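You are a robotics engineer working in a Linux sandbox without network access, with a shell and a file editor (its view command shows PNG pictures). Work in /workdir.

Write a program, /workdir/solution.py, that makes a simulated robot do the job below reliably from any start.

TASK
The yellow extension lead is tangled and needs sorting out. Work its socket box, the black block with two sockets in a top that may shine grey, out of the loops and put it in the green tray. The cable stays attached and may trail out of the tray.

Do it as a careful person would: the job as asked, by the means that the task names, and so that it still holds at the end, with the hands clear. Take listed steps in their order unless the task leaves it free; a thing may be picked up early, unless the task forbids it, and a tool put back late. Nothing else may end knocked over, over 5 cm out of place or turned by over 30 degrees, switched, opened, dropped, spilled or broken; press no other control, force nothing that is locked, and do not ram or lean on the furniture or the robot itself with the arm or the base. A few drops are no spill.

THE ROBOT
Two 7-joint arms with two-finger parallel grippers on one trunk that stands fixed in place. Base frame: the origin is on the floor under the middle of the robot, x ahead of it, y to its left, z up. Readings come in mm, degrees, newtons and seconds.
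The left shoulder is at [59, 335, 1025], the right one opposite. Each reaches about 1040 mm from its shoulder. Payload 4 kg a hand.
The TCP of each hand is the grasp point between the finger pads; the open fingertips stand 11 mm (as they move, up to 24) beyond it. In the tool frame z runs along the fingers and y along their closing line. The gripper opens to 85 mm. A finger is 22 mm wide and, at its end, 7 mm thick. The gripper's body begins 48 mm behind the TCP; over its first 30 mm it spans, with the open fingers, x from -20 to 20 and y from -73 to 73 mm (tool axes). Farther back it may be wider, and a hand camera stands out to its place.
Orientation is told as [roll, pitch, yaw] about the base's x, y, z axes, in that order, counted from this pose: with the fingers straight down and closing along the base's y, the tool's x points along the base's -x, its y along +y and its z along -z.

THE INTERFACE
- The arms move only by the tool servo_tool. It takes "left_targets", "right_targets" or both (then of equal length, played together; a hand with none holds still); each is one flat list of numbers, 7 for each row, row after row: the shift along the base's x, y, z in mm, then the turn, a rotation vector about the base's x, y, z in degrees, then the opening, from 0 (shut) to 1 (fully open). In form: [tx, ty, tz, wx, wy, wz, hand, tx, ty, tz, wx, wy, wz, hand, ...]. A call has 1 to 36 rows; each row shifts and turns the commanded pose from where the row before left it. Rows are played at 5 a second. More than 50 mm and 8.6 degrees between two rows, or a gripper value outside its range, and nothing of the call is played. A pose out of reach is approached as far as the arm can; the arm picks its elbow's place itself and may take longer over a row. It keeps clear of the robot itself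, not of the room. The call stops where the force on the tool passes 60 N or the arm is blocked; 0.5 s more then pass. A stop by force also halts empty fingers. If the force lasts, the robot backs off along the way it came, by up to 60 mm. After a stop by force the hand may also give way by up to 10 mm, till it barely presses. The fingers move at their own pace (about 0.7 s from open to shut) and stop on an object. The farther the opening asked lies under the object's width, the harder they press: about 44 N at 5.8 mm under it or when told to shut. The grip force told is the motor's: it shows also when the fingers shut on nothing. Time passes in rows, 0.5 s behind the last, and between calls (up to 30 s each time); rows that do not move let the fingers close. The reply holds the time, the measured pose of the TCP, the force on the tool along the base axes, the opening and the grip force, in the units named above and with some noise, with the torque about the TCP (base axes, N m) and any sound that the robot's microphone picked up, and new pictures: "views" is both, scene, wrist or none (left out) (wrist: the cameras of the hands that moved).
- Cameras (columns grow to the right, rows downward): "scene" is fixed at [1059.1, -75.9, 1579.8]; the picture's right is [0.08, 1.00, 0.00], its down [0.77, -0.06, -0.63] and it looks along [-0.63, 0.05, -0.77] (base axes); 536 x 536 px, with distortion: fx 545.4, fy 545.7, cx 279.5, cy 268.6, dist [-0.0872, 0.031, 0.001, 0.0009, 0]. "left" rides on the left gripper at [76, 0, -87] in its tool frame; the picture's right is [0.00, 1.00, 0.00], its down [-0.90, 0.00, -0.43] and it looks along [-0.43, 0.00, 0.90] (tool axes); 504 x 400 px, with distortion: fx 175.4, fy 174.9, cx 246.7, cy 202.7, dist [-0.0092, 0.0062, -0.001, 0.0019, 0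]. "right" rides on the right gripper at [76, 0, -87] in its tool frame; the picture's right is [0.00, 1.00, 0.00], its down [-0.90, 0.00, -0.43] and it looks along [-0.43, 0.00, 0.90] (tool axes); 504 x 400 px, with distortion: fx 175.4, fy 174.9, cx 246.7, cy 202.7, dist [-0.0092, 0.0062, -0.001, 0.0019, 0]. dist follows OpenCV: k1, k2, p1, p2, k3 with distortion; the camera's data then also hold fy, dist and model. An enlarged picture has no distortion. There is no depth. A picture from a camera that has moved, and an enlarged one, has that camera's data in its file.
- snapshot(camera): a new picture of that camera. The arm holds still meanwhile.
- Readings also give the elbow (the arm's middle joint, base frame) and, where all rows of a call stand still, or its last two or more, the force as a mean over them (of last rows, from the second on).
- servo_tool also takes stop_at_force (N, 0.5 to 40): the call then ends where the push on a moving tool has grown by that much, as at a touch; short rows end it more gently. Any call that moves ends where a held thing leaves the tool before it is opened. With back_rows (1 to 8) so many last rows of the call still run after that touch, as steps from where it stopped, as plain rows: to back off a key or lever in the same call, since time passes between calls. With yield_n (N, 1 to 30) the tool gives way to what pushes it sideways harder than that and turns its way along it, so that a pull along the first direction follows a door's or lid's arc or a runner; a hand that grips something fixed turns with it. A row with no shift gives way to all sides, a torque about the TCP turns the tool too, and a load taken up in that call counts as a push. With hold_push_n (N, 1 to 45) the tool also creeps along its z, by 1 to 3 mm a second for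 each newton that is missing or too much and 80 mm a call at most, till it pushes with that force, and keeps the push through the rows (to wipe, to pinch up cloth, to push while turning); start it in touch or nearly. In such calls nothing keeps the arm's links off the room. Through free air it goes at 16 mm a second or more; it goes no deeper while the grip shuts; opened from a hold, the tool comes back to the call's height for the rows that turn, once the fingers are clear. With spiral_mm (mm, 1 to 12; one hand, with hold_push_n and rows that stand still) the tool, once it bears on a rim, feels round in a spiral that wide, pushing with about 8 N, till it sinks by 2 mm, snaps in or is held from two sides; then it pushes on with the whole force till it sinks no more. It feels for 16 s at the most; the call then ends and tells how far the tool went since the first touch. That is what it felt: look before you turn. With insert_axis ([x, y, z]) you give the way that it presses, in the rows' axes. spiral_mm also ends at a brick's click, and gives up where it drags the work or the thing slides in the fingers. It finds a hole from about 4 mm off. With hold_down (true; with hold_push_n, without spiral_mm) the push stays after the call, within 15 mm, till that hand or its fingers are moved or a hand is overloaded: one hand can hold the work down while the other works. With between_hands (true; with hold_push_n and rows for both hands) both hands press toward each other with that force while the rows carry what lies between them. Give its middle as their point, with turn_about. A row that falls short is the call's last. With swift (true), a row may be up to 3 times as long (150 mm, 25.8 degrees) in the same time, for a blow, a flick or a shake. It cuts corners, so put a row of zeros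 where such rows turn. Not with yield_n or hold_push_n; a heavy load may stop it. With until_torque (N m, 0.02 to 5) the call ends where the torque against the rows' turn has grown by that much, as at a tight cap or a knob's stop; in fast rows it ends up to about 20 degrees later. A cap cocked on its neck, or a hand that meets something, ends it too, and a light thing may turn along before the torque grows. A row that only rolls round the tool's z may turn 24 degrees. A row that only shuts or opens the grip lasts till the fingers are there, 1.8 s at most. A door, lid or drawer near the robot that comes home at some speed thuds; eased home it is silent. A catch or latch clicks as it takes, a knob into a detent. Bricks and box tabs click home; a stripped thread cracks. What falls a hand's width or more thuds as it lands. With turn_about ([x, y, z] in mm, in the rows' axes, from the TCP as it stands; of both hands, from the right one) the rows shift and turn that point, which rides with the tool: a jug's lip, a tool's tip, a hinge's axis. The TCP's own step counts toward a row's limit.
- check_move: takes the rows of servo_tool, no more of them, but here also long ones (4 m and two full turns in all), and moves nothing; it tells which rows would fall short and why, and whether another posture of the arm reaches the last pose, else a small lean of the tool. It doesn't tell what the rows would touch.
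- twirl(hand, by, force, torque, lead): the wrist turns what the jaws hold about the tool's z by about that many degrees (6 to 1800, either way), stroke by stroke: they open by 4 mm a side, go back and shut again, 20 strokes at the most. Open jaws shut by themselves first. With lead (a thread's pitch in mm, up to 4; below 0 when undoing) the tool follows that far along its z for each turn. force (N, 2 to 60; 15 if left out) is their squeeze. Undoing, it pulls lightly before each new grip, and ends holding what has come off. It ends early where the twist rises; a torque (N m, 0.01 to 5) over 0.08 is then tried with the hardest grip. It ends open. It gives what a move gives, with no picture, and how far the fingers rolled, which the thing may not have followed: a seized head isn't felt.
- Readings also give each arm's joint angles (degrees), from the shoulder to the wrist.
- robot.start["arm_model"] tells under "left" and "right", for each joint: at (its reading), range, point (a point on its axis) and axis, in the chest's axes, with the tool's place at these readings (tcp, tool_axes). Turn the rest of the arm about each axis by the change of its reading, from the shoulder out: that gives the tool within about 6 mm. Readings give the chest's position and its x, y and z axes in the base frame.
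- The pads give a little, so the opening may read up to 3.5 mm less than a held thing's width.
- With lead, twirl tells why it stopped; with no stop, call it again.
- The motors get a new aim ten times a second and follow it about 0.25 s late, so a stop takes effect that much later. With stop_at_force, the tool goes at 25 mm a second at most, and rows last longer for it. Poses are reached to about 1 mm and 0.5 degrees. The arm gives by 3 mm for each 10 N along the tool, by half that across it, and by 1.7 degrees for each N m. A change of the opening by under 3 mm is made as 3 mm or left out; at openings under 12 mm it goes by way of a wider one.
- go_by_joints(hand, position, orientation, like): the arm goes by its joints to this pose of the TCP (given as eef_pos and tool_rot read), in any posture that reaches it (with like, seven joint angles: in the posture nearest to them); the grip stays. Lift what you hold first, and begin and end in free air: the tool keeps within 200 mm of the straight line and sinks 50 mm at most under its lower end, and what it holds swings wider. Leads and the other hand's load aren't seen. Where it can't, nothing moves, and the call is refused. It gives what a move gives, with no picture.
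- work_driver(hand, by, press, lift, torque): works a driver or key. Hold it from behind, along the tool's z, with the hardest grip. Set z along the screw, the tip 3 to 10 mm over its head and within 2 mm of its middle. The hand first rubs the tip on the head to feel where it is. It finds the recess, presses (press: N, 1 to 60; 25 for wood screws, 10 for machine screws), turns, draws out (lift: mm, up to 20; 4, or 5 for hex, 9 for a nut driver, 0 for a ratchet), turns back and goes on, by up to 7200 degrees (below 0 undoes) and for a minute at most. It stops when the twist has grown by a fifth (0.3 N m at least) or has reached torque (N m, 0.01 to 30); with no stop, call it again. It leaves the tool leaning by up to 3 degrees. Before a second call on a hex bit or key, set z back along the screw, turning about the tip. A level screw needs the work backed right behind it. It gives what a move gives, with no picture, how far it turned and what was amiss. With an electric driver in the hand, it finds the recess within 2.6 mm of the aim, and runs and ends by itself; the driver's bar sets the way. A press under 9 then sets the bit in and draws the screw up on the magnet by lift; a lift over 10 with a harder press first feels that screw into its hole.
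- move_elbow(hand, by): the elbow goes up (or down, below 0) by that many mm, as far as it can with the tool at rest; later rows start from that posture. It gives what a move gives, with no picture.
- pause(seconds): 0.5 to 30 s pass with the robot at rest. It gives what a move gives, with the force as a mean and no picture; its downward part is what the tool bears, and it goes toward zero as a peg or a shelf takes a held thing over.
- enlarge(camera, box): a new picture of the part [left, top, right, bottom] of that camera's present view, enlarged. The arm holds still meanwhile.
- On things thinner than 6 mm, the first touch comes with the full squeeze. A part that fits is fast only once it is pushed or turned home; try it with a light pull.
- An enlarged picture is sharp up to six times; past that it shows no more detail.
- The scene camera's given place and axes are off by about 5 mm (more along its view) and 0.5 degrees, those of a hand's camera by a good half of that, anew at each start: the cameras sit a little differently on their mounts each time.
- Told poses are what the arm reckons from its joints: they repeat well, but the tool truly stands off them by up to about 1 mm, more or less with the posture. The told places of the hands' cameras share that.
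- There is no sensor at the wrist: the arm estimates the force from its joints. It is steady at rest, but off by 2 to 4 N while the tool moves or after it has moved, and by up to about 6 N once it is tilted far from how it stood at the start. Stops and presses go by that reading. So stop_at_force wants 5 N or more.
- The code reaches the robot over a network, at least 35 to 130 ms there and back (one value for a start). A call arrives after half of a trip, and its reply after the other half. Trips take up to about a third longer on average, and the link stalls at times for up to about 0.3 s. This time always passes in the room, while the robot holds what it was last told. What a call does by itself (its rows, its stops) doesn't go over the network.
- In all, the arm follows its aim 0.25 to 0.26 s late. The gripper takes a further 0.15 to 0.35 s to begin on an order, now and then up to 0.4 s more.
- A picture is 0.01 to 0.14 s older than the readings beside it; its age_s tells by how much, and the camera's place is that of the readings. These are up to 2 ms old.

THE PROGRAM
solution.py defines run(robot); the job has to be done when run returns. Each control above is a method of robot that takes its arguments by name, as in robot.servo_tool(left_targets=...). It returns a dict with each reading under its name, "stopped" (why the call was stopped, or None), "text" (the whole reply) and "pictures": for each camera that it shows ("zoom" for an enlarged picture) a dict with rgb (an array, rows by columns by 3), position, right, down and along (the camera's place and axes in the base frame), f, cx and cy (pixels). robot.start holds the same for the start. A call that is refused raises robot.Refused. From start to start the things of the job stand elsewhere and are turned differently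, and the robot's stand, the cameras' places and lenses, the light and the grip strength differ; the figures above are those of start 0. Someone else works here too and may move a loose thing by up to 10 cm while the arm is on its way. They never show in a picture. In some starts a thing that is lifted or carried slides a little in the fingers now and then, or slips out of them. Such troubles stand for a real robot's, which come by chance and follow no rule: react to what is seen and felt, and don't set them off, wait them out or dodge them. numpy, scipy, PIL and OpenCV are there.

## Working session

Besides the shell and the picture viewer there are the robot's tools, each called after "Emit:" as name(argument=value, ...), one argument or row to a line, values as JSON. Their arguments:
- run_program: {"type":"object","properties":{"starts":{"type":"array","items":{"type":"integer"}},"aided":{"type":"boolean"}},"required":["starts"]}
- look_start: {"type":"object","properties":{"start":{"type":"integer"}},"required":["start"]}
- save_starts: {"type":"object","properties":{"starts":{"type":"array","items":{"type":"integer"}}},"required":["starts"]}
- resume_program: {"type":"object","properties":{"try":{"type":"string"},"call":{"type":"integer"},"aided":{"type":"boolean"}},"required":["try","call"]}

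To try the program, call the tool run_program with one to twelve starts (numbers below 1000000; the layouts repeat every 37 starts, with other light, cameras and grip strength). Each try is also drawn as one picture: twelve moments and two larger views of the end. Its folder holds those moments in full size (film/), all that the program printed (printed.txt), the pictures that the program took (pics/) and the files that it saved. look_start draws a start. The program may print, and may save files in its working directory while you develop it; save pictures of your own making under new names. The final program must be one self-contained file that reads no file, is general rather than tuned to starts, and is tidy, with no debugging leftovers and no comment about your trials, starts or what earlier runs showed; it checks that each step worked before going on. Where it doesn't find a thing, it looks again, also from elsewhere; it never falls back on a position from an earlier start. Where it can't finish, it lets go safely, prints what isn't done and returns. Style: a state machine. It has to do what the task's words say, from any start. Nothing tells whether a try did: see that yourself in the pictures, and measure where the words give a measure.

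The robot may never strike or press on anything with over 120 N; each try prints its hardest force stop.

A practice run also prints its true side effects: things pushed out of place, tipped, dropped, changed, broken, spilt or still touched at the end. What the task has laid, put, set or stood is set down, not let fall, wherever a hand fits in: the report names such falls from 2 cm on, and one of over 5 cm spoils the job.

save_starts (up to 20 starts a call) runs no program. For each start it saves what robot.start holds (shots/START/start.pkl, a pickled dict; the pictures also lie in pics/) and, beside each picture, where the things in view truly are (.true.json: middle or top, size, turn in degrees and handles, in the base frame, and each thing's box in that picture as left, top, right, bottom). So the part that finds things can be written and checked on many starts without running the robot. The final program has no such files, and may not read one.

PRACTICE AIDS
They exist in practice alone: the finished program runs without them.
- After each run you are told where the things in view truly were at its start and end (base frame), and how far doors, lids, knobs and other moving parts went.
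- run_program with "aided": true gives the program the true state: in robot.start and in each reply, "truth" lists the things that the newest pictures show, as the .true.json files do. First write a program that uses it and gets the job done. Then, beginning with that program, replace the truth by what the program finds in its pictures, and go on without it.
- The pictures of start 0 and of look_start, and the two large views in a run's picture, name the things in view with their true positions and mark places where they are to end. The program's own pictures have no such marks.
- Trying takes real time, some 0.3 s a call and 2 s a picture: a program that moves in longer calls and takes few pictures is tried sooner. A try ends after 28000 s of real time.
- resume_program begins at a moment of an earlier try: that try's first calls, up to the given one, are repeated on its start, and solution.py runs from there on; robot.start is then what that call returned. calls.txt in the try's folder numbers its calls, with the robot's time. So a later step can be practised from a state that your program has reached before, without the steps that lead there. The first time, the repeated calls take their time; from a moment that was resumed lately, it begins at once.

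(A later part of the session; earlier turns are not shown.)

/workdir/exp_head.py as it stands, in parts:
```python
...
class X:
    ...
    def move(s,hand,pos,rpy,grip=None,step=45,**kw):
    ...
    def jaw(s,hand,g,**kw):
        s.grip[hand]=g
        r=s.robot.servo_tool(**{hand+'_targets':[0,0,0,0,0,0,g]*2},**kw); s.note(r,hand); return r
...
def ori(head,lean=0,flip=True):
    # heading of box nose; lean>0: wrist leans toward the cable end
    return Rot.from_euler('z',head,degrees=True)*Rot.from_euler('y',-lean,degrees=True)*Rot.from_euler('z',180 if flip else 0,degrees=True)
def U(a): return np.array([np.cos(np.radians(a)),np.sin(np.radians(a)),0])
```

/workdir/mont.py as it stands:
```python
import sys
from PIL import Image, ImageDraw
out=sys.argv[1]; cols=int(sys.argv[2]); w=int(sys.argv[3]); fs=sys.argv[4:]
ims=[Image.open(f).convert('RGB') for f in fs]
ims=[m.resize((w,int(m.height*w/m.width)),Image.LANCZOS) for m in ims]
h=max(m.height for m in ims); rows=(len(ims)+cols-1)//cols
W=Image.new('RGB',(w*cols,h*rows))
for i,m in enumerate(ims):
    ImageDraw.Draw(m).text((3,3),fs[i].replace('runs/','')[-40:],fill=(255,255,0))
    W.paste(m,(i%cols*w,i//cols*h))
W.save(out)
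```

Emit:
run_program(
  starts=[3],
  aided=true,
)

```text
start 3: the program ran to its end; ended at 47 s after 21 calls; force stops 0; side effects: none; picture: runs/006_start3/film.png
truly, at the start (base frame, mm): black socket box middle [733.0, -224.0, 754.0], turned -157.0 degrees; pale green tray middle [474.0, 431.0, 742.0], turned -73.0 degrees; cream plug of the power strip middle [736.0, 465.0, 743.0], turned -139.0 degrees; long orange lead middle [772.0, -283.0, 730.0]
truly, at the end (base frame, mm): black socket box middle [816.0, -203.0, 755.0], turned -166.0 degrees; pale green tray middle [474.0, 431.0, 742.0], turned -73.0 degrees; cream plug of the power strip middle [736.0, 465.0, 743.0], turned -139.0 degrees; grey and orange lead of the power strip middle [901.0, 281.0, 735.0]
]]
     black socket box [816.0, -191.0, 753.0] -148.0 177
     long orange lead [789.0, -274.0, 729.0] None None
     white plug of the long lead [934.0, -250.0, 745.0] -28.0 93
19.2 right stopped in row 5 (right hand): the held thing left the tool; the commanded pose is now the measured one [[725.2, -227.4, 787.0], [0.0, 13.5, -157.2], [0.9, 1.1, 1.5], 0.0, 34.7, [8.6, 54.9, 3.5, 69.8, -9.7, 42.7, 22.3]]
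     black socket box [816.0, -203.0, 755.0] -166.0 176
     long orange lead [788.0, -274.0, 730.0] None None
     white plug of the long lead [935.0, -250.0, 745.0] -28.0 94
21.3 right None [[700.5, -238.6, 829.7], [0.0, -15.0, -157.1], [-1.4, 0.2, 2.2], 0.0, 34.5, [10.4, 77.1, 9.1, 10.9, -5.1, 106.6, 14.8]]
     long orange lead [787.0, -274.0, 729.0] None None
26.0 right None [[692.0, -241.5, 851.1], [-0.1, -16.9, -156.9], [-1.0, -2.8, 1.5], 0.0, 34.8, [12.0, 79.6, 96.6, 2.8, -91.6, 117.1, 15.3]]
right hand out of reach, approached as far as the arm can: row 4 (row 4: joint 4, 6 at its end (1 is at the shoulder); short by 8.0 mm and 1.0 degrees)
28.4 right None [[704.3, -234.8, 884.0], [-0.1, 29.9, -157.4], [-2.2, 0.2, -2.1], 0.0, 34.8, [44.4, 71.3, 91.9, 93.1, -99.9, 81.9, 73.7]]
30.2 right None [[733.4, -164.3, 863.7], [0.1, 30.0, -109.9], [0.2, -0.5, 0.1], 0.0, 34.2, [30.0, 74.1, 83.0, 64.6, -101.9, 97.3, 101.8]]
     white power strip [891.0, 217.0, 740.0] -82.0 0
32.4 right None [[704.0, -73.9, 853.9], [0.4, 30.2, -79.5], [-1.5, -0.3, -1.4], 0.0, 34.2, [28.3, 76.5, 78.8, 45.0, -100.6, 104.0, 112.0]]
     grey and orange lead of the power strip [901.0, 281.0, 735.0] None None
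35.1 right None [[639.5, 60.3, 829.5], [-0.3, 29.9, -80.3], [-1.1, 1.0, 0.2], 0.0, 34.5, [45.5, 77.5, 80.0, 56.0, -102.4, 98.5, 107.1]]
     cream plug of the power strip [736.0, 465.0, 743.0] -139.0 93
37.5 right None [[580.4, 179.9, 830.2], [-0.3, 29.9, -80.3], [-0.5, -1.8, -0.9], 0.0, 34.5, [56.8, 77.3, 79.3, 55.0, -103.1, 92.4, 96.3]]
40.0 right None [[539.5, 300.1, 831.2], [0.5, 35.2, -89.5], [0.4, -0.8, -0.6], 0.0, 34.5, [66.6, 78.2, 77.8, 54.5, -108.0, 79.6, 80.7]]
42.4 right None [[500.6, 419.3, 829.4], [0.1, 44.9, -100.2], [0.7, -1.3, -2.0], 0.0, 34.7, [74.6, 81.0, 75.6, 51.2, -114.6, 61.6, 67.1]]
44.8 right None [[450.2, 509.2, 850.5], [-0.3, 60.1, -110.0], [0.2, -1.6, 0.7], 0.0, 35.1, [85.5, 83.6, 72.7, 54.8, -129.6, 39.9, 68.2]]
46.9 right None [[499.7, 421.1, 830.6], [0.0, 45.0, -99.9], [0.4, -0.7, -1.3], 0.0, 34.6, [74.5, 81.1, 75.7, 50.8, -114.8, 61.8, 67.0]]
```

```bash
cd /workdir; R=$(ls -d runs/* | tail -1); head -36 $R/printed.txt; python3 mont.py pics/m.png 4 500 $(ls $R/pics/*scene.png | tail -12);python3 mont.py pics/m2.png 4 500 $(ls $R/pics/*right.png | tail -10)
```

```text
0.0 right None [[523.4, -146.4, 1017.2], [0.3, 0.0, 0.0], [0.0, 0.0, 0.0], 85.1, 0.2, [-1.6, 32.6, -40.3, 75.1, 20.6, 79.4, 142.1]]
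     black socket box [733.0, -224.0, 754.0] -157.0 178
     pale green tray [474.0, 431.0, 742.0] -73.0 0
     cream plug of the power strip [736.0, 465.0, 743.0] -139.0 92
     long orange lead [772.0, -283.0, 730.0] None None
2.2 left None [[425.7, 504.5, 1093.8], [0.0, 0.0, -27.9], [-0.9, 0.3, -0.2], 85.1, 0.1, [-65.2, 57.8, -117.4, 81.8, 57.9, 117.5, 175.3]]
left hand out of reach, approached as far as the arm can: row 7 (row 7: joint 6, 7 at its end (1 is at the shoulder); short by 18.0 mm and 2.0 degrees)
4.6 right None [[672.5, -224.4, 904.0], [-0.2, 0.2, -70.0], [0.4, -0.2, -0.6], 85.1, 0.0, [1.7, 51.2, -19.4, 55.4, 15.3, 75.8, 91.9]]
     white plug of the long lead [930.0, -246.0, 745.0] -28.0 90
7.6 right None [[669.4, -252.0, 873.8], [-0.2, 24.7, -157.3], [-1.0, 1.0, 0.2], 85.1, 0.1, [-0.7, 37.3, -5.8, 93.6, -10.6, 26.2, 28.1]]
8.5 right None [[633.5, -264.7, 824.2], [0.3, 25.2, -156.9], [1.8, -0.3, -0.4], 85.1, 0.1, [-4.7, 39.0, -9.7, 104.1, -11.3, 13.8, 31.8]]
10.5 right None [[633.2, -266.7, 763.5], [0.3, 25.1, -157.0], [0.5, 0.3, -0.6], 85.1, 0.1, [-6.1, 46.5, -11.4, 105.3, -10.6, 5.5, 33.2]]
12.5 right None [[681.7, -246.0, 764.4], [0.0, 24.7, -156.8], [-3.4, -1.6, 1.3], 85.1, 0.3, [-1.2, 49.7, -7.8, 94.4, -10.8, 13.1, 30.6]]
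     black socket box [756.0, -205.0, 754.0] -150.0 179
     long orange lead [775.0, -281.0, 730.0] None None
14.5 right None [[732.9, -224.7, 763.9], [0.0, 30.0, -157.2], [-5.8, 0.0, 0.6], 85.1, 0.6, [-1.0, 53.7, -9.8, 88.1, -11.2, 10.3, 30.5]]
     black socket box [801.0, -184.0, 754.0] -148.0 178
     long orange lead [786.0, -275.0, 730.0] None None
     white plug of the long lead [932.0, -248.0, 745.0] -28.0 91
     roll of black tape [1105.0, -86.0, 705.0] -90.0 0
15.2 right None [[733.2, -223.5, 760.5], [0.1, 30.1, -157.2], [-3.3, -1.2, 2.0], 85.1, 0.7, [-0.8, 54.1, -9.7, 88.2, -11.2, 9.7, 30.5]]
     black socket box [801.0, -184.0, 753.0] -148.0 178
17.8 right None [[733.5, -223.3, 760.2], [-0.3, 30.3, -156.5], [-5.0, 1.8, -0.2], 38.1, 36.9, [-2.0, 54.4, -11.1, 88.0, -10.7, 9.9, 31.5]]
     black socket box [816.0, -191.0, 753.0] -148.0 177
     long orange lead [789.0, -274.0, 729.0] None None
     white plug of the long lead [934.0, -250.0, 745.0] -28.0 93
19.2 right stopped in row 5 (right hand): the held thing left the tool; the commanded pose is now the measured one [[725.2, -227.4, 787.0], [0.0, 13.5, -157.2], [0.9, 1.1, 1.5], 0.0, 34.7, [8.6, 54.9, 3.5, 69.8, -9.7, 42.7, 22.3]]
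     black socket box [816.0, -203.0, 755.0] -166.0 176
     long orange lead [788.0, -274.0, 730.0] None None
     white plug of the long lead [935.0, -250.0, 745.0] -28.0 94
21.3 right None [[700.5, -238.6, 829.7], [0.0, -15.0, -157.1], [-1.4, 0.2, 2.2], 0.0, 34.5, [10.4, 77.1, 9.1, 10.9, -5.1, 106.6, 14.8]]
     long orange lead [787.0, -274.0, 729.0] None None
26.0 right None [[692.0, -241.5, 851.1], [-0.1, -16.9, -156.9], [-1.0, -2.8, 1.5], 0.0, 34.8, [12.0, 79.6, 96.6, 2.8, -91.6, 117.1, 15.3]]
right hand out of reach, approached as far as the arm can: row 4 (row 4: joint 4, 6 at its end (1 is at the shoulder); short by 8.0 mm and 1.0 degrees)
28.4 right None [[704.3, -234.8, 884.0], [-0.1, 29.9, -157.4], [-2.2, 0.2, -2.1], 0.0, 34.8, [44.4, 71.3, 91.9, 93.1, -99.9, 81.9, 73.7]]
30.2 right None [[733.4, -164.3, 863.7], [0.1, 30.0, -109.9], [0.2, -0.5, 0.1], 0.0, 34.2, [30.0, 74.1, 83.0, 64.6, -101.9, 97.3, 101.8]]
```

View /workdir/pics/m2.png

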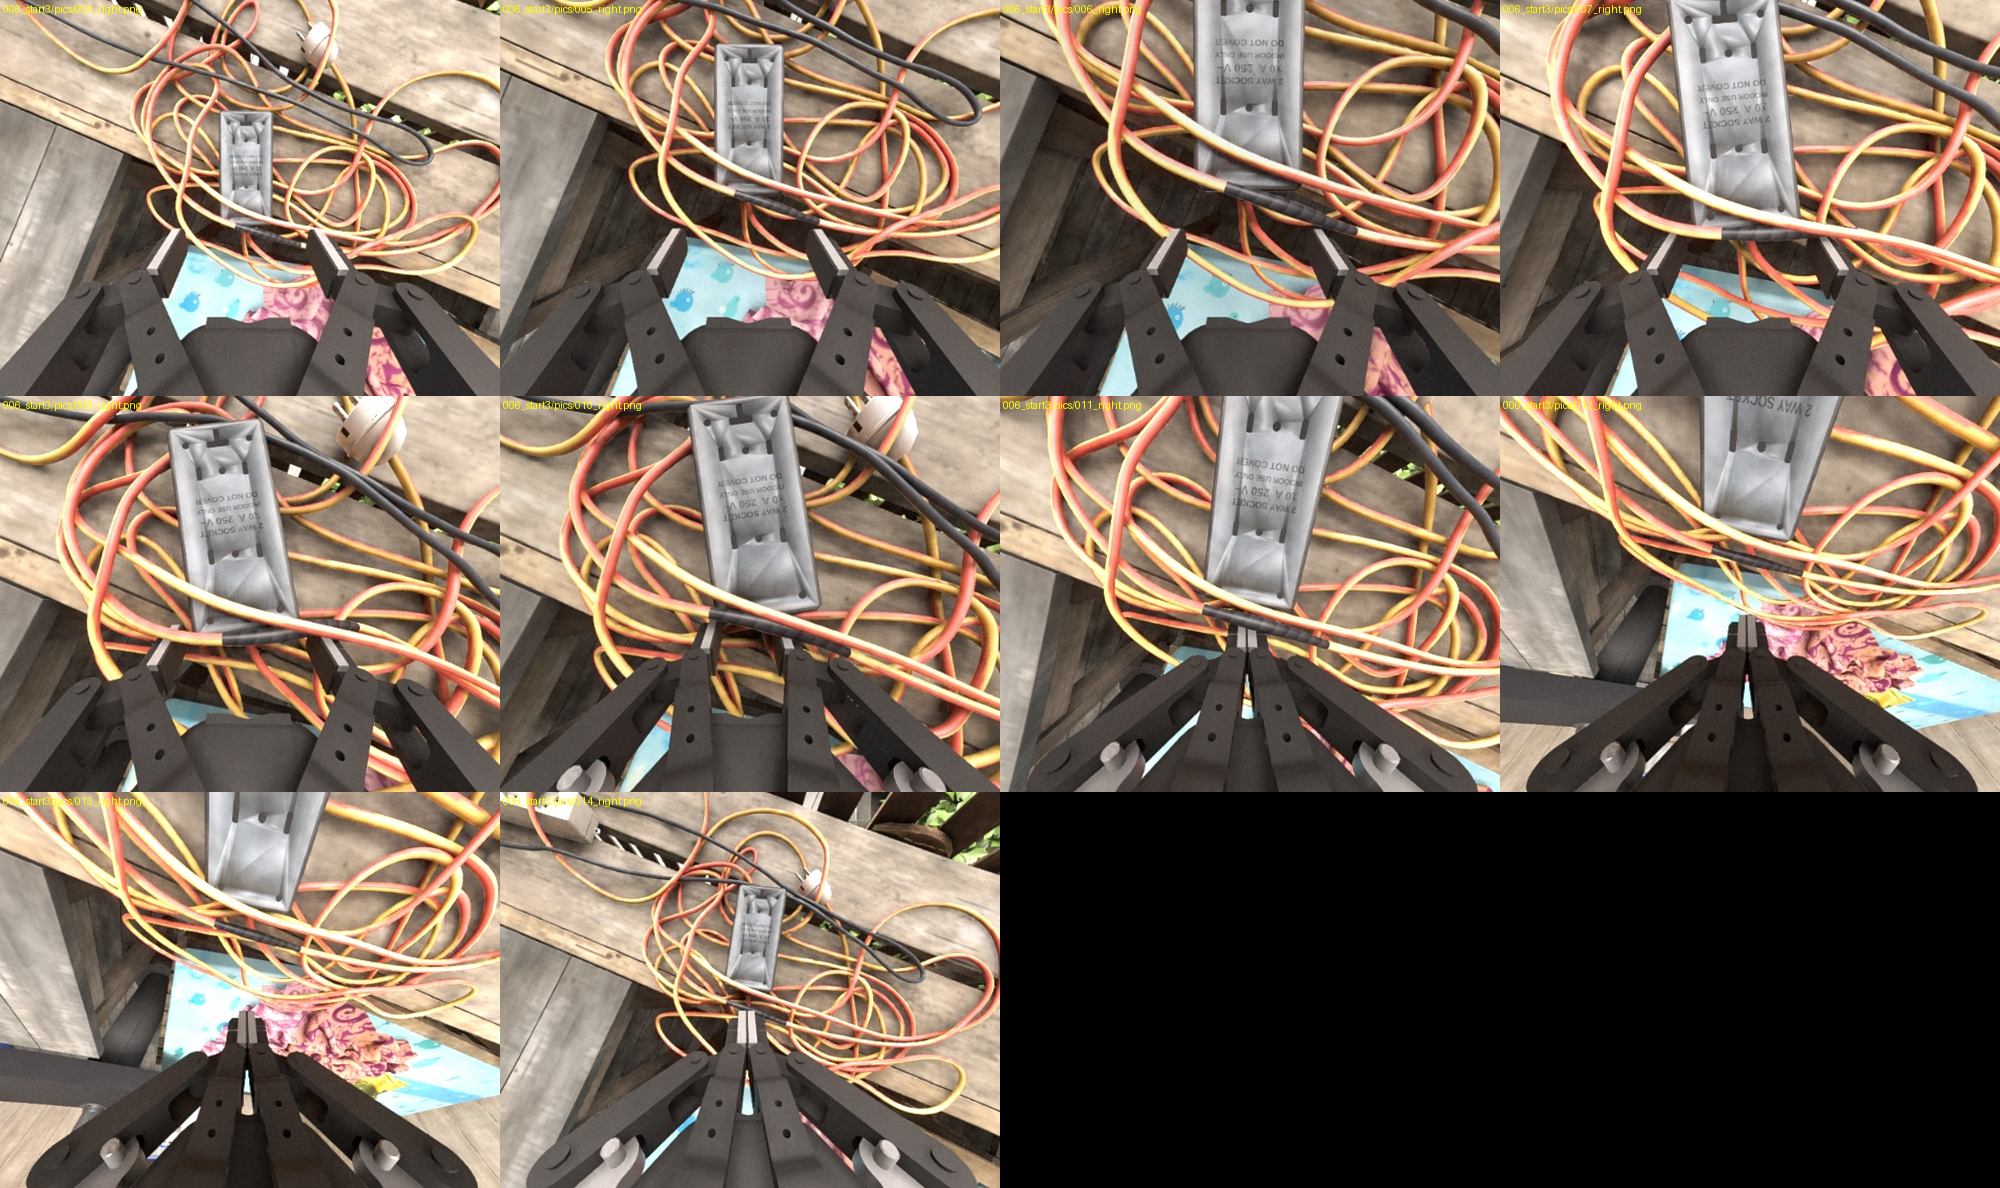

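View /workdir/pics/m.png

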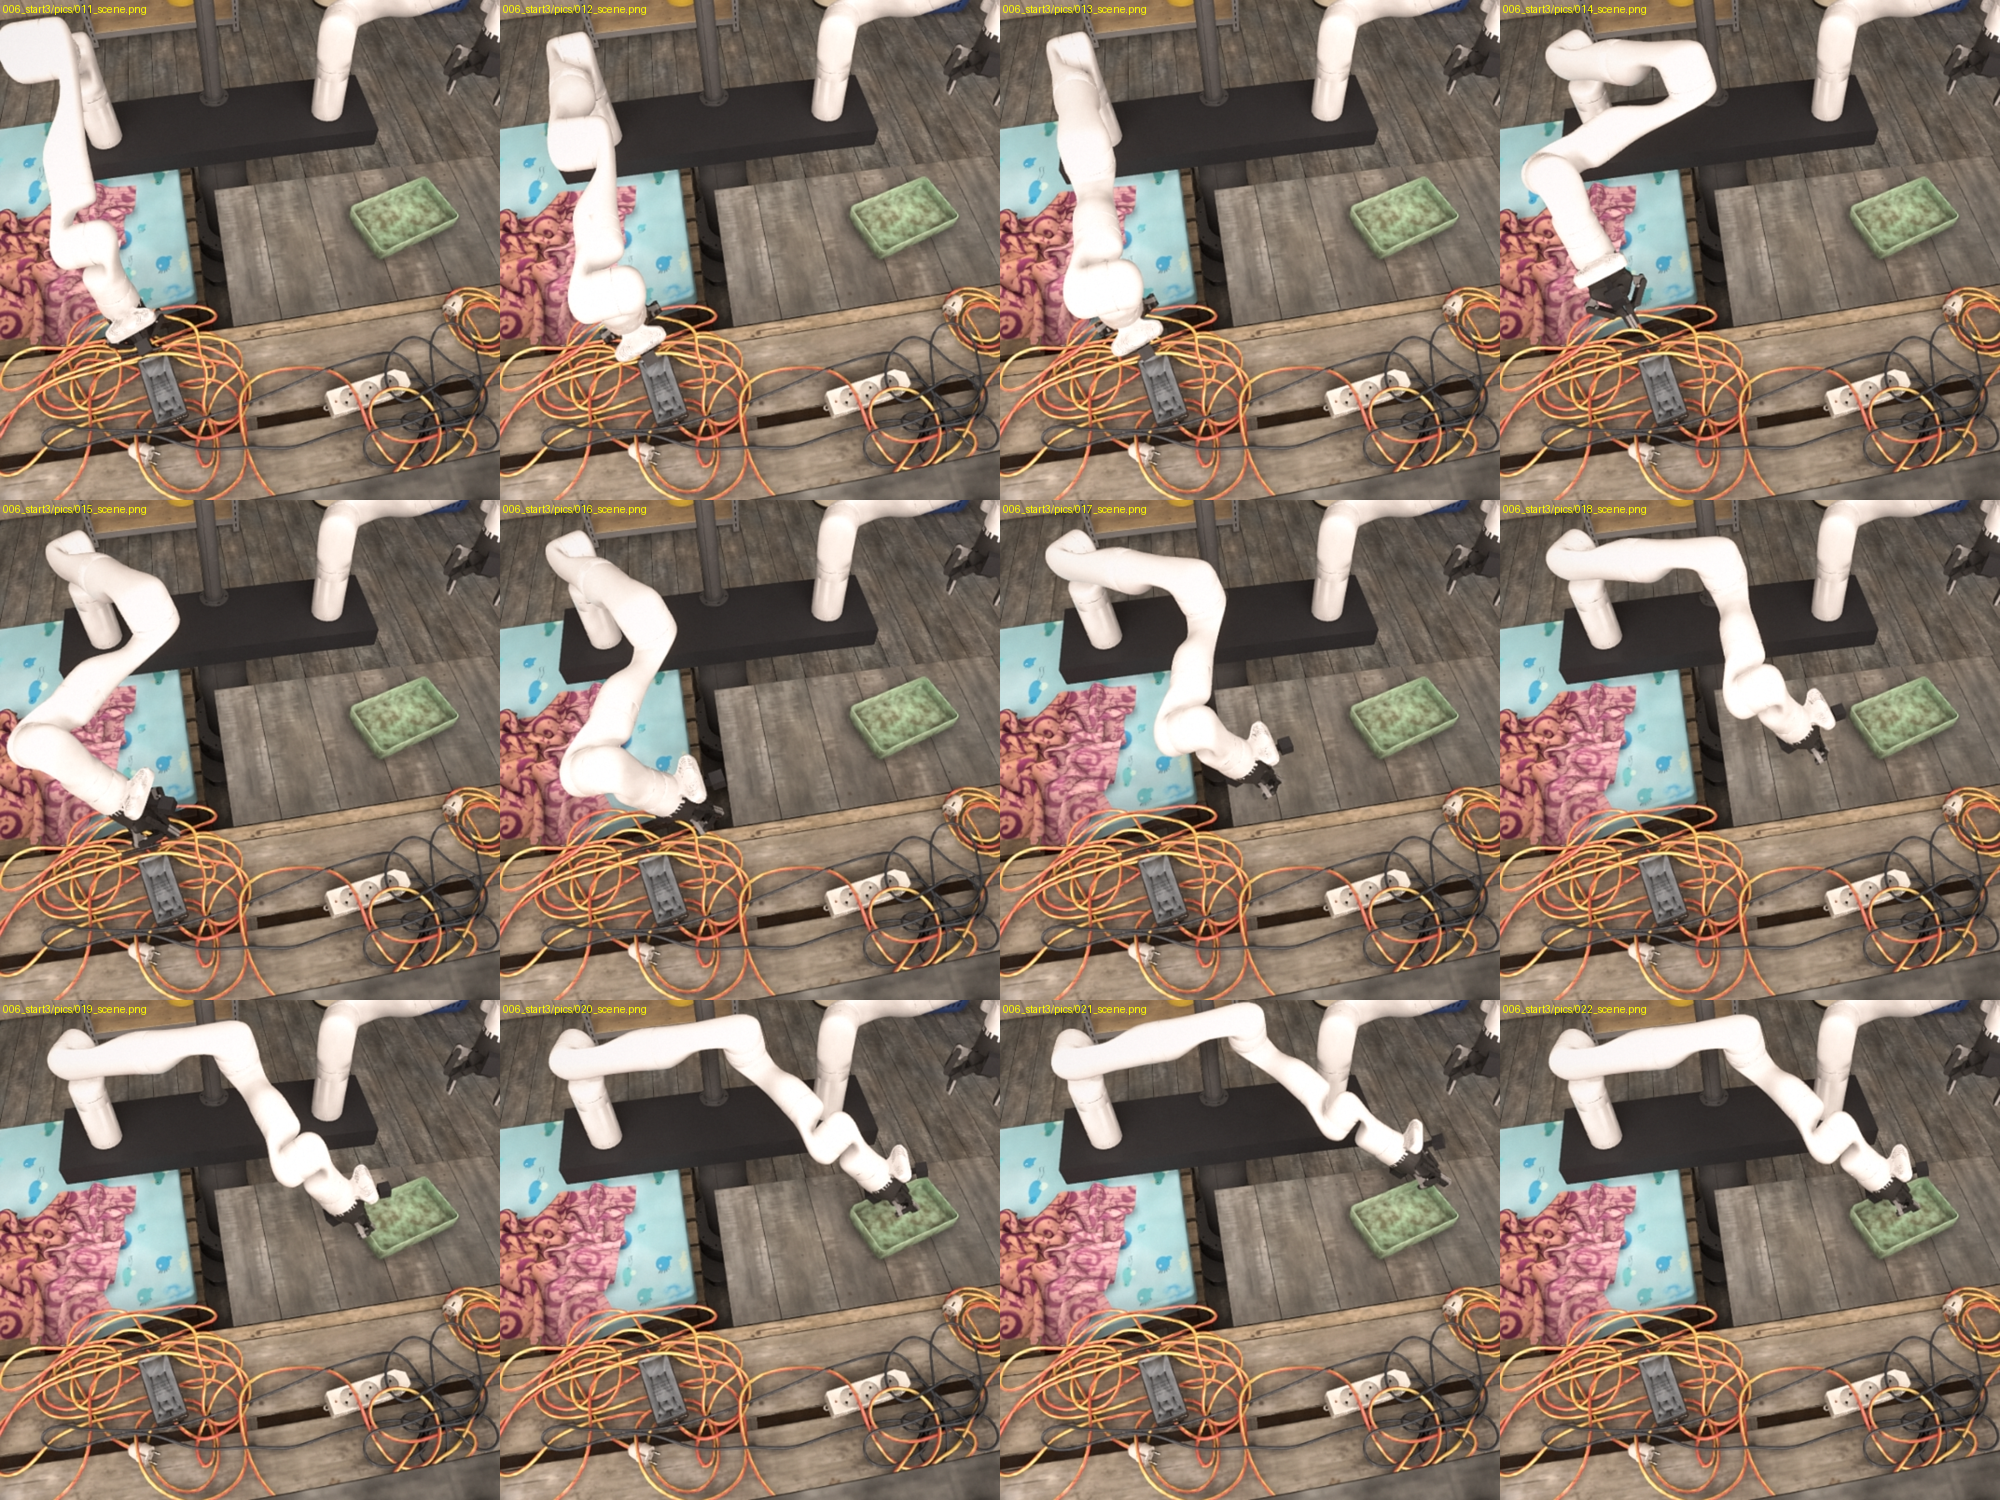

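```bash
cd /workdir; cat > util.py <<'E'
import json,numpy as np,cv2
def load(f):
    d=json.load(open(f.replace('.png','.json')))
    d={k:(np.array(v,float) if isinstance(v,list) else v) for k,v in d.items()}
    d['rgb']=cv2.imread(f)[...,::-1].copy(); return d
def proj(z,P):
    d=P-z['position']; w=d@z['along']; x=d@z['right']/w; y=d@z['down']/w
    if 'dist' in z:
        k1,k2,p1,p2,k3=z['dist']; r=x*x+y*y; k=1+k1*r+k2*r*r
        x,y=x*k+2*p1*x*y+p2*(r+2*x*x), y*k+p1*(r+2*y*y)+2*p2*x*y
    return (z['f']*x+z['cx']).astype('f4'),(z.get('fy',z['f'])*y+z['cy']).astype('f4')
E
python3 - <<'E'
from util import *
V=[load(f'runs/002_start0/pics/{n}.png') for n in('002_zoom','004_zoom','006_zoom')]
a=np.radians(23); u=np.array([np.cos(a),np.sin(a),0]); v=np.array([-u[1],u[0],0])
A,B=np.meshgrid(np.arange(-150,100,.33),np.arange(-130,130,.33),indexing='ij')
P=np.array([683,-224,0])+A[...,None]*u+B[...,None]*v
zs=np.arange(700,800,1.)
C=[];I=[]
for z in zs:
    ims=[cv2.remap(w['rgb'],*proj(w,P+[0,0,z]),cv2.INTER_LINEAR).astype('f4') for w in V]
    c=np.minimum(np.std(ims,0).sum(-1),60); C.append(cv2.GaussianBlur(c,(0,0),7)); I.append(ims[1].astype('u1'))
k=np.argmin(C,0); I=np.array(I)
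col=np.take_along_axis(I,k[None,...,None],0)[0]
h=cv2.applyColorMap((k*2.55).astype('u1'),cv2.COLORMAP_TURBO)
col=col[...,::-1].copy()
for i in range(10,A.shape[0],14):
  for j in range(10,A.shape[1],50):
    b,g,r=col[i,j].astype(int)
    if r-b>80 or (i%70==10 and abs(B[i,j])<30): cv2.putText(h,str(int(zs[k[i,j]])-700),(j-8,i+4),0,.4,(0,0,0),1)
cv2.imwrite('pics/m.png',np.hstack([I[75][...,::-1],h]))
E
```

```text
(no output)
```

View /workdir/pics/m.png

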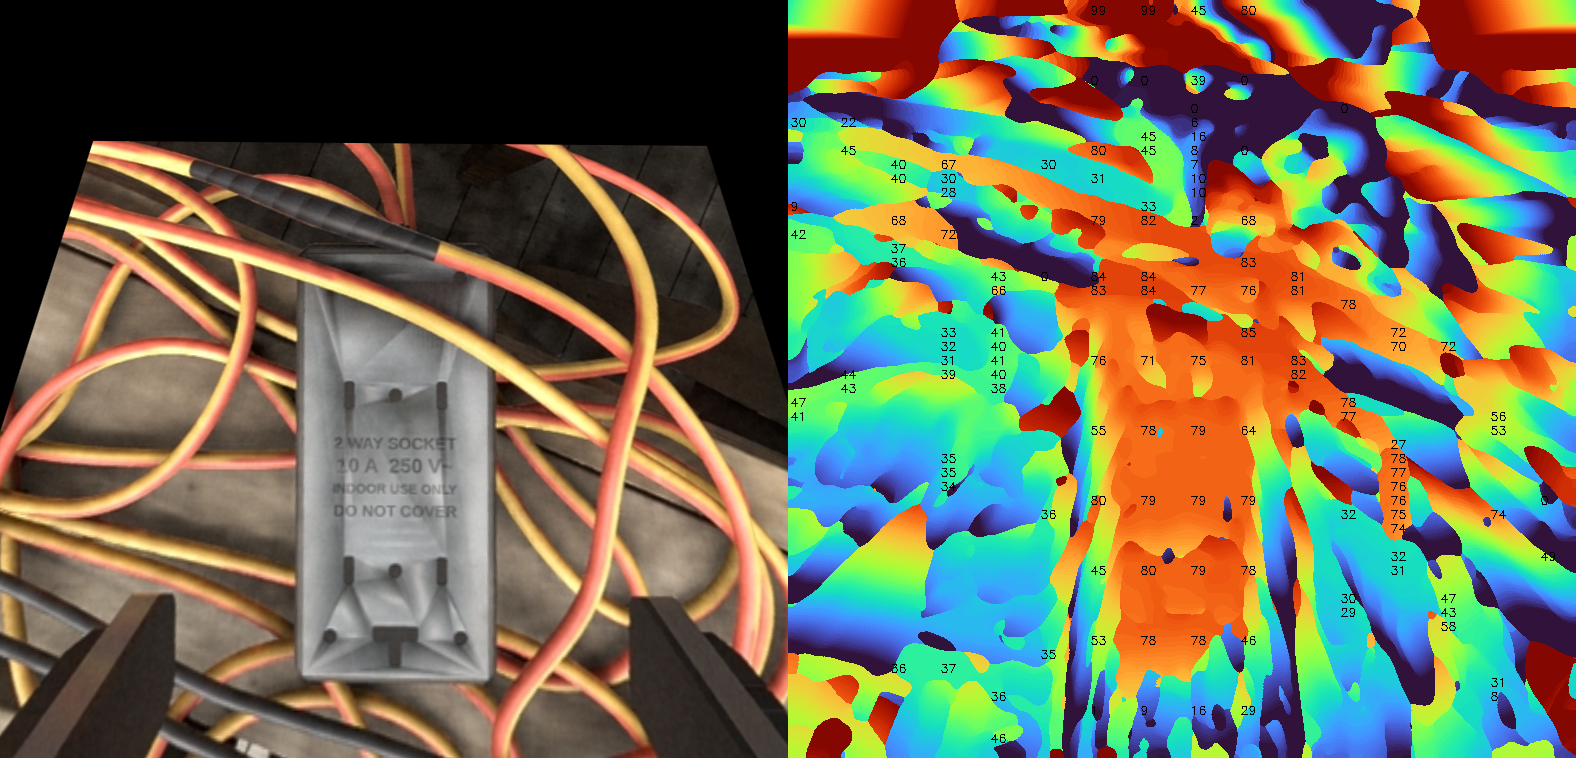

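```bash
cd /workdir; cat exp_head.py - > solution.py <<'E'
def run(robot):
    x=X(robot)
    c=np.array(x.T['black socket box']['centre'])
    u=U(23); v=U(113); g=c+[0,0,6]
    def P(a,b,z): return np.array([c[0],c[1],z])+a*u+b*v
    def O(yaw,lean): return Rot.from_rotvec(-lean*v,degrees=True)*Rot.from_euler('z',yaw,degrees=True)
    x.move('left',[420,520,1050],[0,0,-60])
    x.move('right',P(-78,-52,860),O(-85,0),grip=0.6,views='wrist')
    x.move('right',P(-78,-52,776),O(-85,0),step=12,views='wrist')
    x.jaw('right',0,views='both')
    x.move('right',P(-75,-52,825),O(-85,0),step=8,views='both')
    x.move('right',P(20,-40,835),O(-80,10),step=10,views='both')
    x.move('right',P(115,-25,825),O(-75,20),step=10,views='both')
    x.move('right',P(110,-25,772),O(-75,20),step=10,views='both')
    x.jaw('right',0.4,views='both')
    x.move('right',P(95,-25,850),O(-75,25),step=10)
    x.move('right',g-u*70+[0,0,110],ori(23,25),grip=1,views='both')
    b=x.T['black socket box']; h=b['yaw']+180; g=np.array(b['centre'])+[0,0,6]
    x.move('right',g+[0,0,60],ori(h,30))
    x.move('right',g,ori(h,30),step=10)
    x.jaw('right',0,views='wrist')
    x.move('right',g-u*20+[0,0,100],ori(23,30),step=8,views='both')
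    x.move('right',g+[-20,60,110],ori(70,30),step=15,views='scene')
    x.move('right',g+[-30,150,90],ori(100,30),step=15,views='scene')
    x.move('right',[640,60,830],ori(100,30),step=15,views='scene')
    x.move('right',[580,180,830],ori(100,30),step=15,views='scene')
    x.move('right',[540,300,830],ori(90,35),step=15,views='scene')
    x.move('right',[500,420,830],ori(80,45),step=15,views='scene')
    x.move('right',[450,510,850],ori(70,60),step=15,views='scene')
    x.move('right',[500,420,830],ori(80,45),step=15,views='scene')
E
```

```text
(no output)
```

Emit:
run_program(
  starts=[3],
  aided=true,
)

```text
start 3: the program ran to its end; ended at 50 s after 23 calls; force stops 0; side effects: socket box is still touched; long lead is still touched; picture: runs/007_start3/film.png
truly, at the start (base frame, mm): black socket box middle [733.0, -224.0, 754.0], turned -157.0 degrees; pale green tray middle [474.0, 431.0, 742.0], turned -73.0 degrees; cream plug of the power strip middle [736.0, 465.0, 743.0], turned -139.0 degrees; long orange lead middle [772.0, -283.0, 730.0]
truly, at the end (base frame, mm): black socket box middle [500.0, 425.0, 798.0], turned -102.0 degrees; pale green tray middle [358.0, 592.0, 742.0], turned -48.0 degrees; cream plug of the power strip middle [736.0, 465.0, 743.0], turned -139.0 degrees; grey and orange lead of the power strip middle [867.0, 303.0, 736.0]; long orange lead middle [647.0, 21.0, 729.0]
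 -169.0, 839.0] -113.0 168
     long orange lead [781.0, -263.0, 748.0] None None
     white plug of the long lead [930.0, -247.0, 745.0] -28.0 91
36.1 right None [[703.0, -74.8, 850.1], [-0.2, 30.0, -80.1], [-1.3, -4.7, -3.9], 67.3, 45.3, [-1.8, 68.0, -36.2, 42.3, 3.4, 72.6, 86.0]]
     black socket box [705.0, -78.0, 820.0] -82.0 168
     long orange lead [781.0, -241.0, 744.0] None None
     white plug of the long lead [930.0, -246.0, 745.0] -28.0 91
     grey and orange lead of the power strip [896.0, 284.0, 735.0] None None
38.8 right None [[640.2, 59.4, 830.6], [0.2, 30.0, -79.6], [2.3, -2.1, -1.2], 66.2, 44.0, [8.5, 65.3, -35.3, 53.4, 3.0, 58.6, 76.1]]
     black socket box [642.0, 56.0, 799.0] -82.0 168
     long orange lead [755.0, -191.0, 736.0] None None
     grey and orange lead of the power strip [890.0, 285.0, 735.0] None None
     white plug of the long lead [922.0, -237.0, 743.0] -27.0 86
41.2 right None [[580.7, 180.6, 830.0], [0.3, 29.9, -79.8], [0.3, -2.2, -1.6], 66.2, 45.1, [21.2, 65.1, -33.1, 52.8, 3.1, 53.2, 65.4]]
     black socket box [582.0, 177.0, 798.0] -82.0 168
     grey and orange lead of the power strip [883.0, 289.0, 735.0] None None
     long orange lead [732.0, -142.0, 735.0] None None
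43.8 right None [[538.8, 300.3, 828.8], [-0.3, 35.3, -90.0], [-0.1, -2.5, -2.4], 66.2, 44.3, [32.6, 66.5, -29.8, 51.4, 0.7, 41.2, 50.0]]
     black socket box [540.0, 299.0, 796.0] -92.0 173
     pale green tray [416.0, 500.0, 742.0] -67.0 0
     grey and orange lead of the power strip [877.0, 292.0, 736.0] None None
     long orange lead [703.0, -82.0, 734.0] None None
46.2 right None [[501.5, 419.6, 830.8], [0.4, 44.5, -99.7], [-1.1, -4.1, -2.2], 66.2, 44.6, [44.9, 69.4, -24.1, 48.1, -1.5, 25.1, 35.6]]
     black socket box [504.0, 424.0, 799.0] -102.0 174
     pale green tray [380.0, 561.0, 742.0] -52.0 0
     grey and orange lead of the power strip [873.0, 295.0, 736.0] None None
48.3 right None [[450.0, 509.7, 849.0], [-0.2, 59.9, -110.1], [-0.3, -5.2, -3.1], 66.2, 44.4, [57.7, 70.5, -14.1, 52.6, -7.9, -1.7, 23.1]]
     black socket box [455.0, 521.0, 819.0] -112.0 160
     pale green tray [358.0, 592.0, 742.0] -48.0 0
50.3 right None [[498.5, 421.1, 830.6], [-0.9, 45.4, -100.8], [-2.5, 1.1, -2.6], 66.2, 44.5, [44.0, 69.7, -26.1, 49.0, -0.3, 24.0, 35.0]]
     black socket box [500.0, 426.0, 799.0] -102.0 174
     grey and orange lead of the power strip [867.0, 303.0, 736.0] None None
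     long orange lead [647.0, 21.0, 729.0] None None
```

```bash
cd /workdir; R=$(ls -d runs/* | tail -1); head -36 $R/printed.txt; python3 mont.py pics/m.png 4 480 $(ls $R/pics/*scene.png | tail -16);python3 mont.py pics/m2.png 4 500 $(ls $R/pics/*right.png | tail -11)
```

```text
0.0 right None [[523.4, -146.4, 1017.2], [0.3, 0.0, 0.0], [0.0, 0.0, 0.0], 85.1, 0.2, [-1.6, 32.6, -40.3, 75.1, 20.6, 79.4, 142.1]]
     black socket box [733.0, -224.0, 754.0] -157.0 178
     pale green tray [474.0, 431.0, 742.0] -73.0 0
     cream plug of the power strip [736.0, 465.0, 743.0] -139.0 92
     long orange lead [772.0, -283.0, 730.0] None None
2.0 left None [[452.0, 448.5, 1039.5], [0.1, -0.1, -42.6], [-1.2, 1.4, 0.0], 85.1, 0.1, [-55.3, 66.2, -120.0, 89.4, 63.5, 117.4, 175.4]]
left hand out of reach, approached as far as the arm can: row 6 (row 6: joint 6, 7 at its end (1 is at the shoulder); short by 11.0 mm and 2.0 degrees)
4.7 right None [[681.8, -302.7, 859.1], [-0.3, 0.2, -85.1], [-1.3, 0.6, 0.7], 51.1, 0.1, [-4.1, 53.1, -15.2, 59.1, 12.8, 69.6, 85.2]]
     white plug of the long lead [930.0, -246.0, 745.0] -28.0 90
6.7 right None [[681.7, -301.7, 776.1], [0.1, -0.1, -84.9], [-0.8, -0.4, 0.8], 51.1, 0.1, [-3.9, 58.5, -14.3, 64.0, 14.3, 58.9, 83.9]]
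8.7 right None [[681.4, -302.0, 776.4], [-0.1, -0.1, -84.8], [-1.9, -0.1, 1.1], 9.2, 45.4, [-3.9, 58.6, -14.3, 63.7, 14.3, 59.4, 84.1]]
     black socket box [734.0, -224.0, 754.0] -156.0 178
     long orange lead [773.0, -283.0, 730.0] None None
10.8 right None [[684.5, -301.0, 824.9], [0.2, -0.3, -85.2], [0.2, -0.8, 0.3], 9.2, 45.6, [-3.8, 55.3, -14.8, 61.2, 13.7, 64.8, 84.2]]
     black socket box [734.0, -224.0, 754.0] -156.0 179
     long orange lead [773.0, -283.0, 736.0] None None
     piece of coconut husk [1105.0, -381.0, 704.0] -90.0 0
13.4 right None [[767.7, -253.1, 834.2], [10.0, 2.8, -79.7], [-2.1, -1.3, -1.0], 9.2, 45.8, [-1.7, 60.6, -17.7, 49.0, 13.5, 62.2, 88.9]]
     black socket box [734.0, -224.0, 754.0] -157.0 179
     long orange lead [783.0, -274.0, 736.0] None None
     white plug of the long lead [930.0, -247.0, 745.0] -28.0 90
     roll of black tape [1105.0, -86.0, 705.0] -90.0 0
16.0 right None [[848.0, -202.0, 825.7], [19.7, 2.6, -74.7], [-2.3, -1.9, -0.7], 9.2, 45.7, [2.5, 69.0, -18.9, 34.1, 14.2, 59.0, 93.1]]
     long orange lead [792.0, -265.0, 736.0] None None
     white plug of the long lead [931.0, -247.0, 745.0] -28.0 91
     white power strip [891.0, 217.0, 740.0] -82.0 0
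17.9 right None [[844.5, -204.7, 773.2], [20.0, 2.7, -74.4], [-0.7, -2.1, 0.7], 9.2, 45.4, [1.6, 71.3, -18.6, 39.2, 14.7, 51.5, 93.1]]
     black socket box [733.0, -224.0, 754.0] -157.0 178
     long orange lead [790.0, -267.0, 731.0] None None
     white plug of the long lead [931.0, -247.0, 745.0] -27.0 92
19.5 right None [[844.0, -204.2, 772.4], [20.0, 2.7, -74.4], [-1.6, 0.3, -0.2], 34.0, 0.9, [1.7, 71.3, -18.6, 39.3, 14.7, 51.5, 93.0]]
     white plug of the long lead [931.0, -247.0, 745.0] -28.0 91
21.7 right None [[830.4, -209.4, 850.0], [24.7, 3.5, -74.2], [-1.1, 0.3, -2.2], 34.0, 0.1, [-1.4, 60.7, -20.4, 51.2, 14.1, 46.1, 92.3]]
     black socket box [734.0, -224.0, 754.0] -157.0 179
     long orange lead [790.0, -268.0, 738.0] None None
24.4 right None [[668.3, -251.2, 868.7], [0.1, 25.1, -157.1], [0.2, 0.7, 2.2], 85.1, 0.1, [-0.3, 37.5, -5.3, 94.6, -11.7, 24.7, 29.2]]
```

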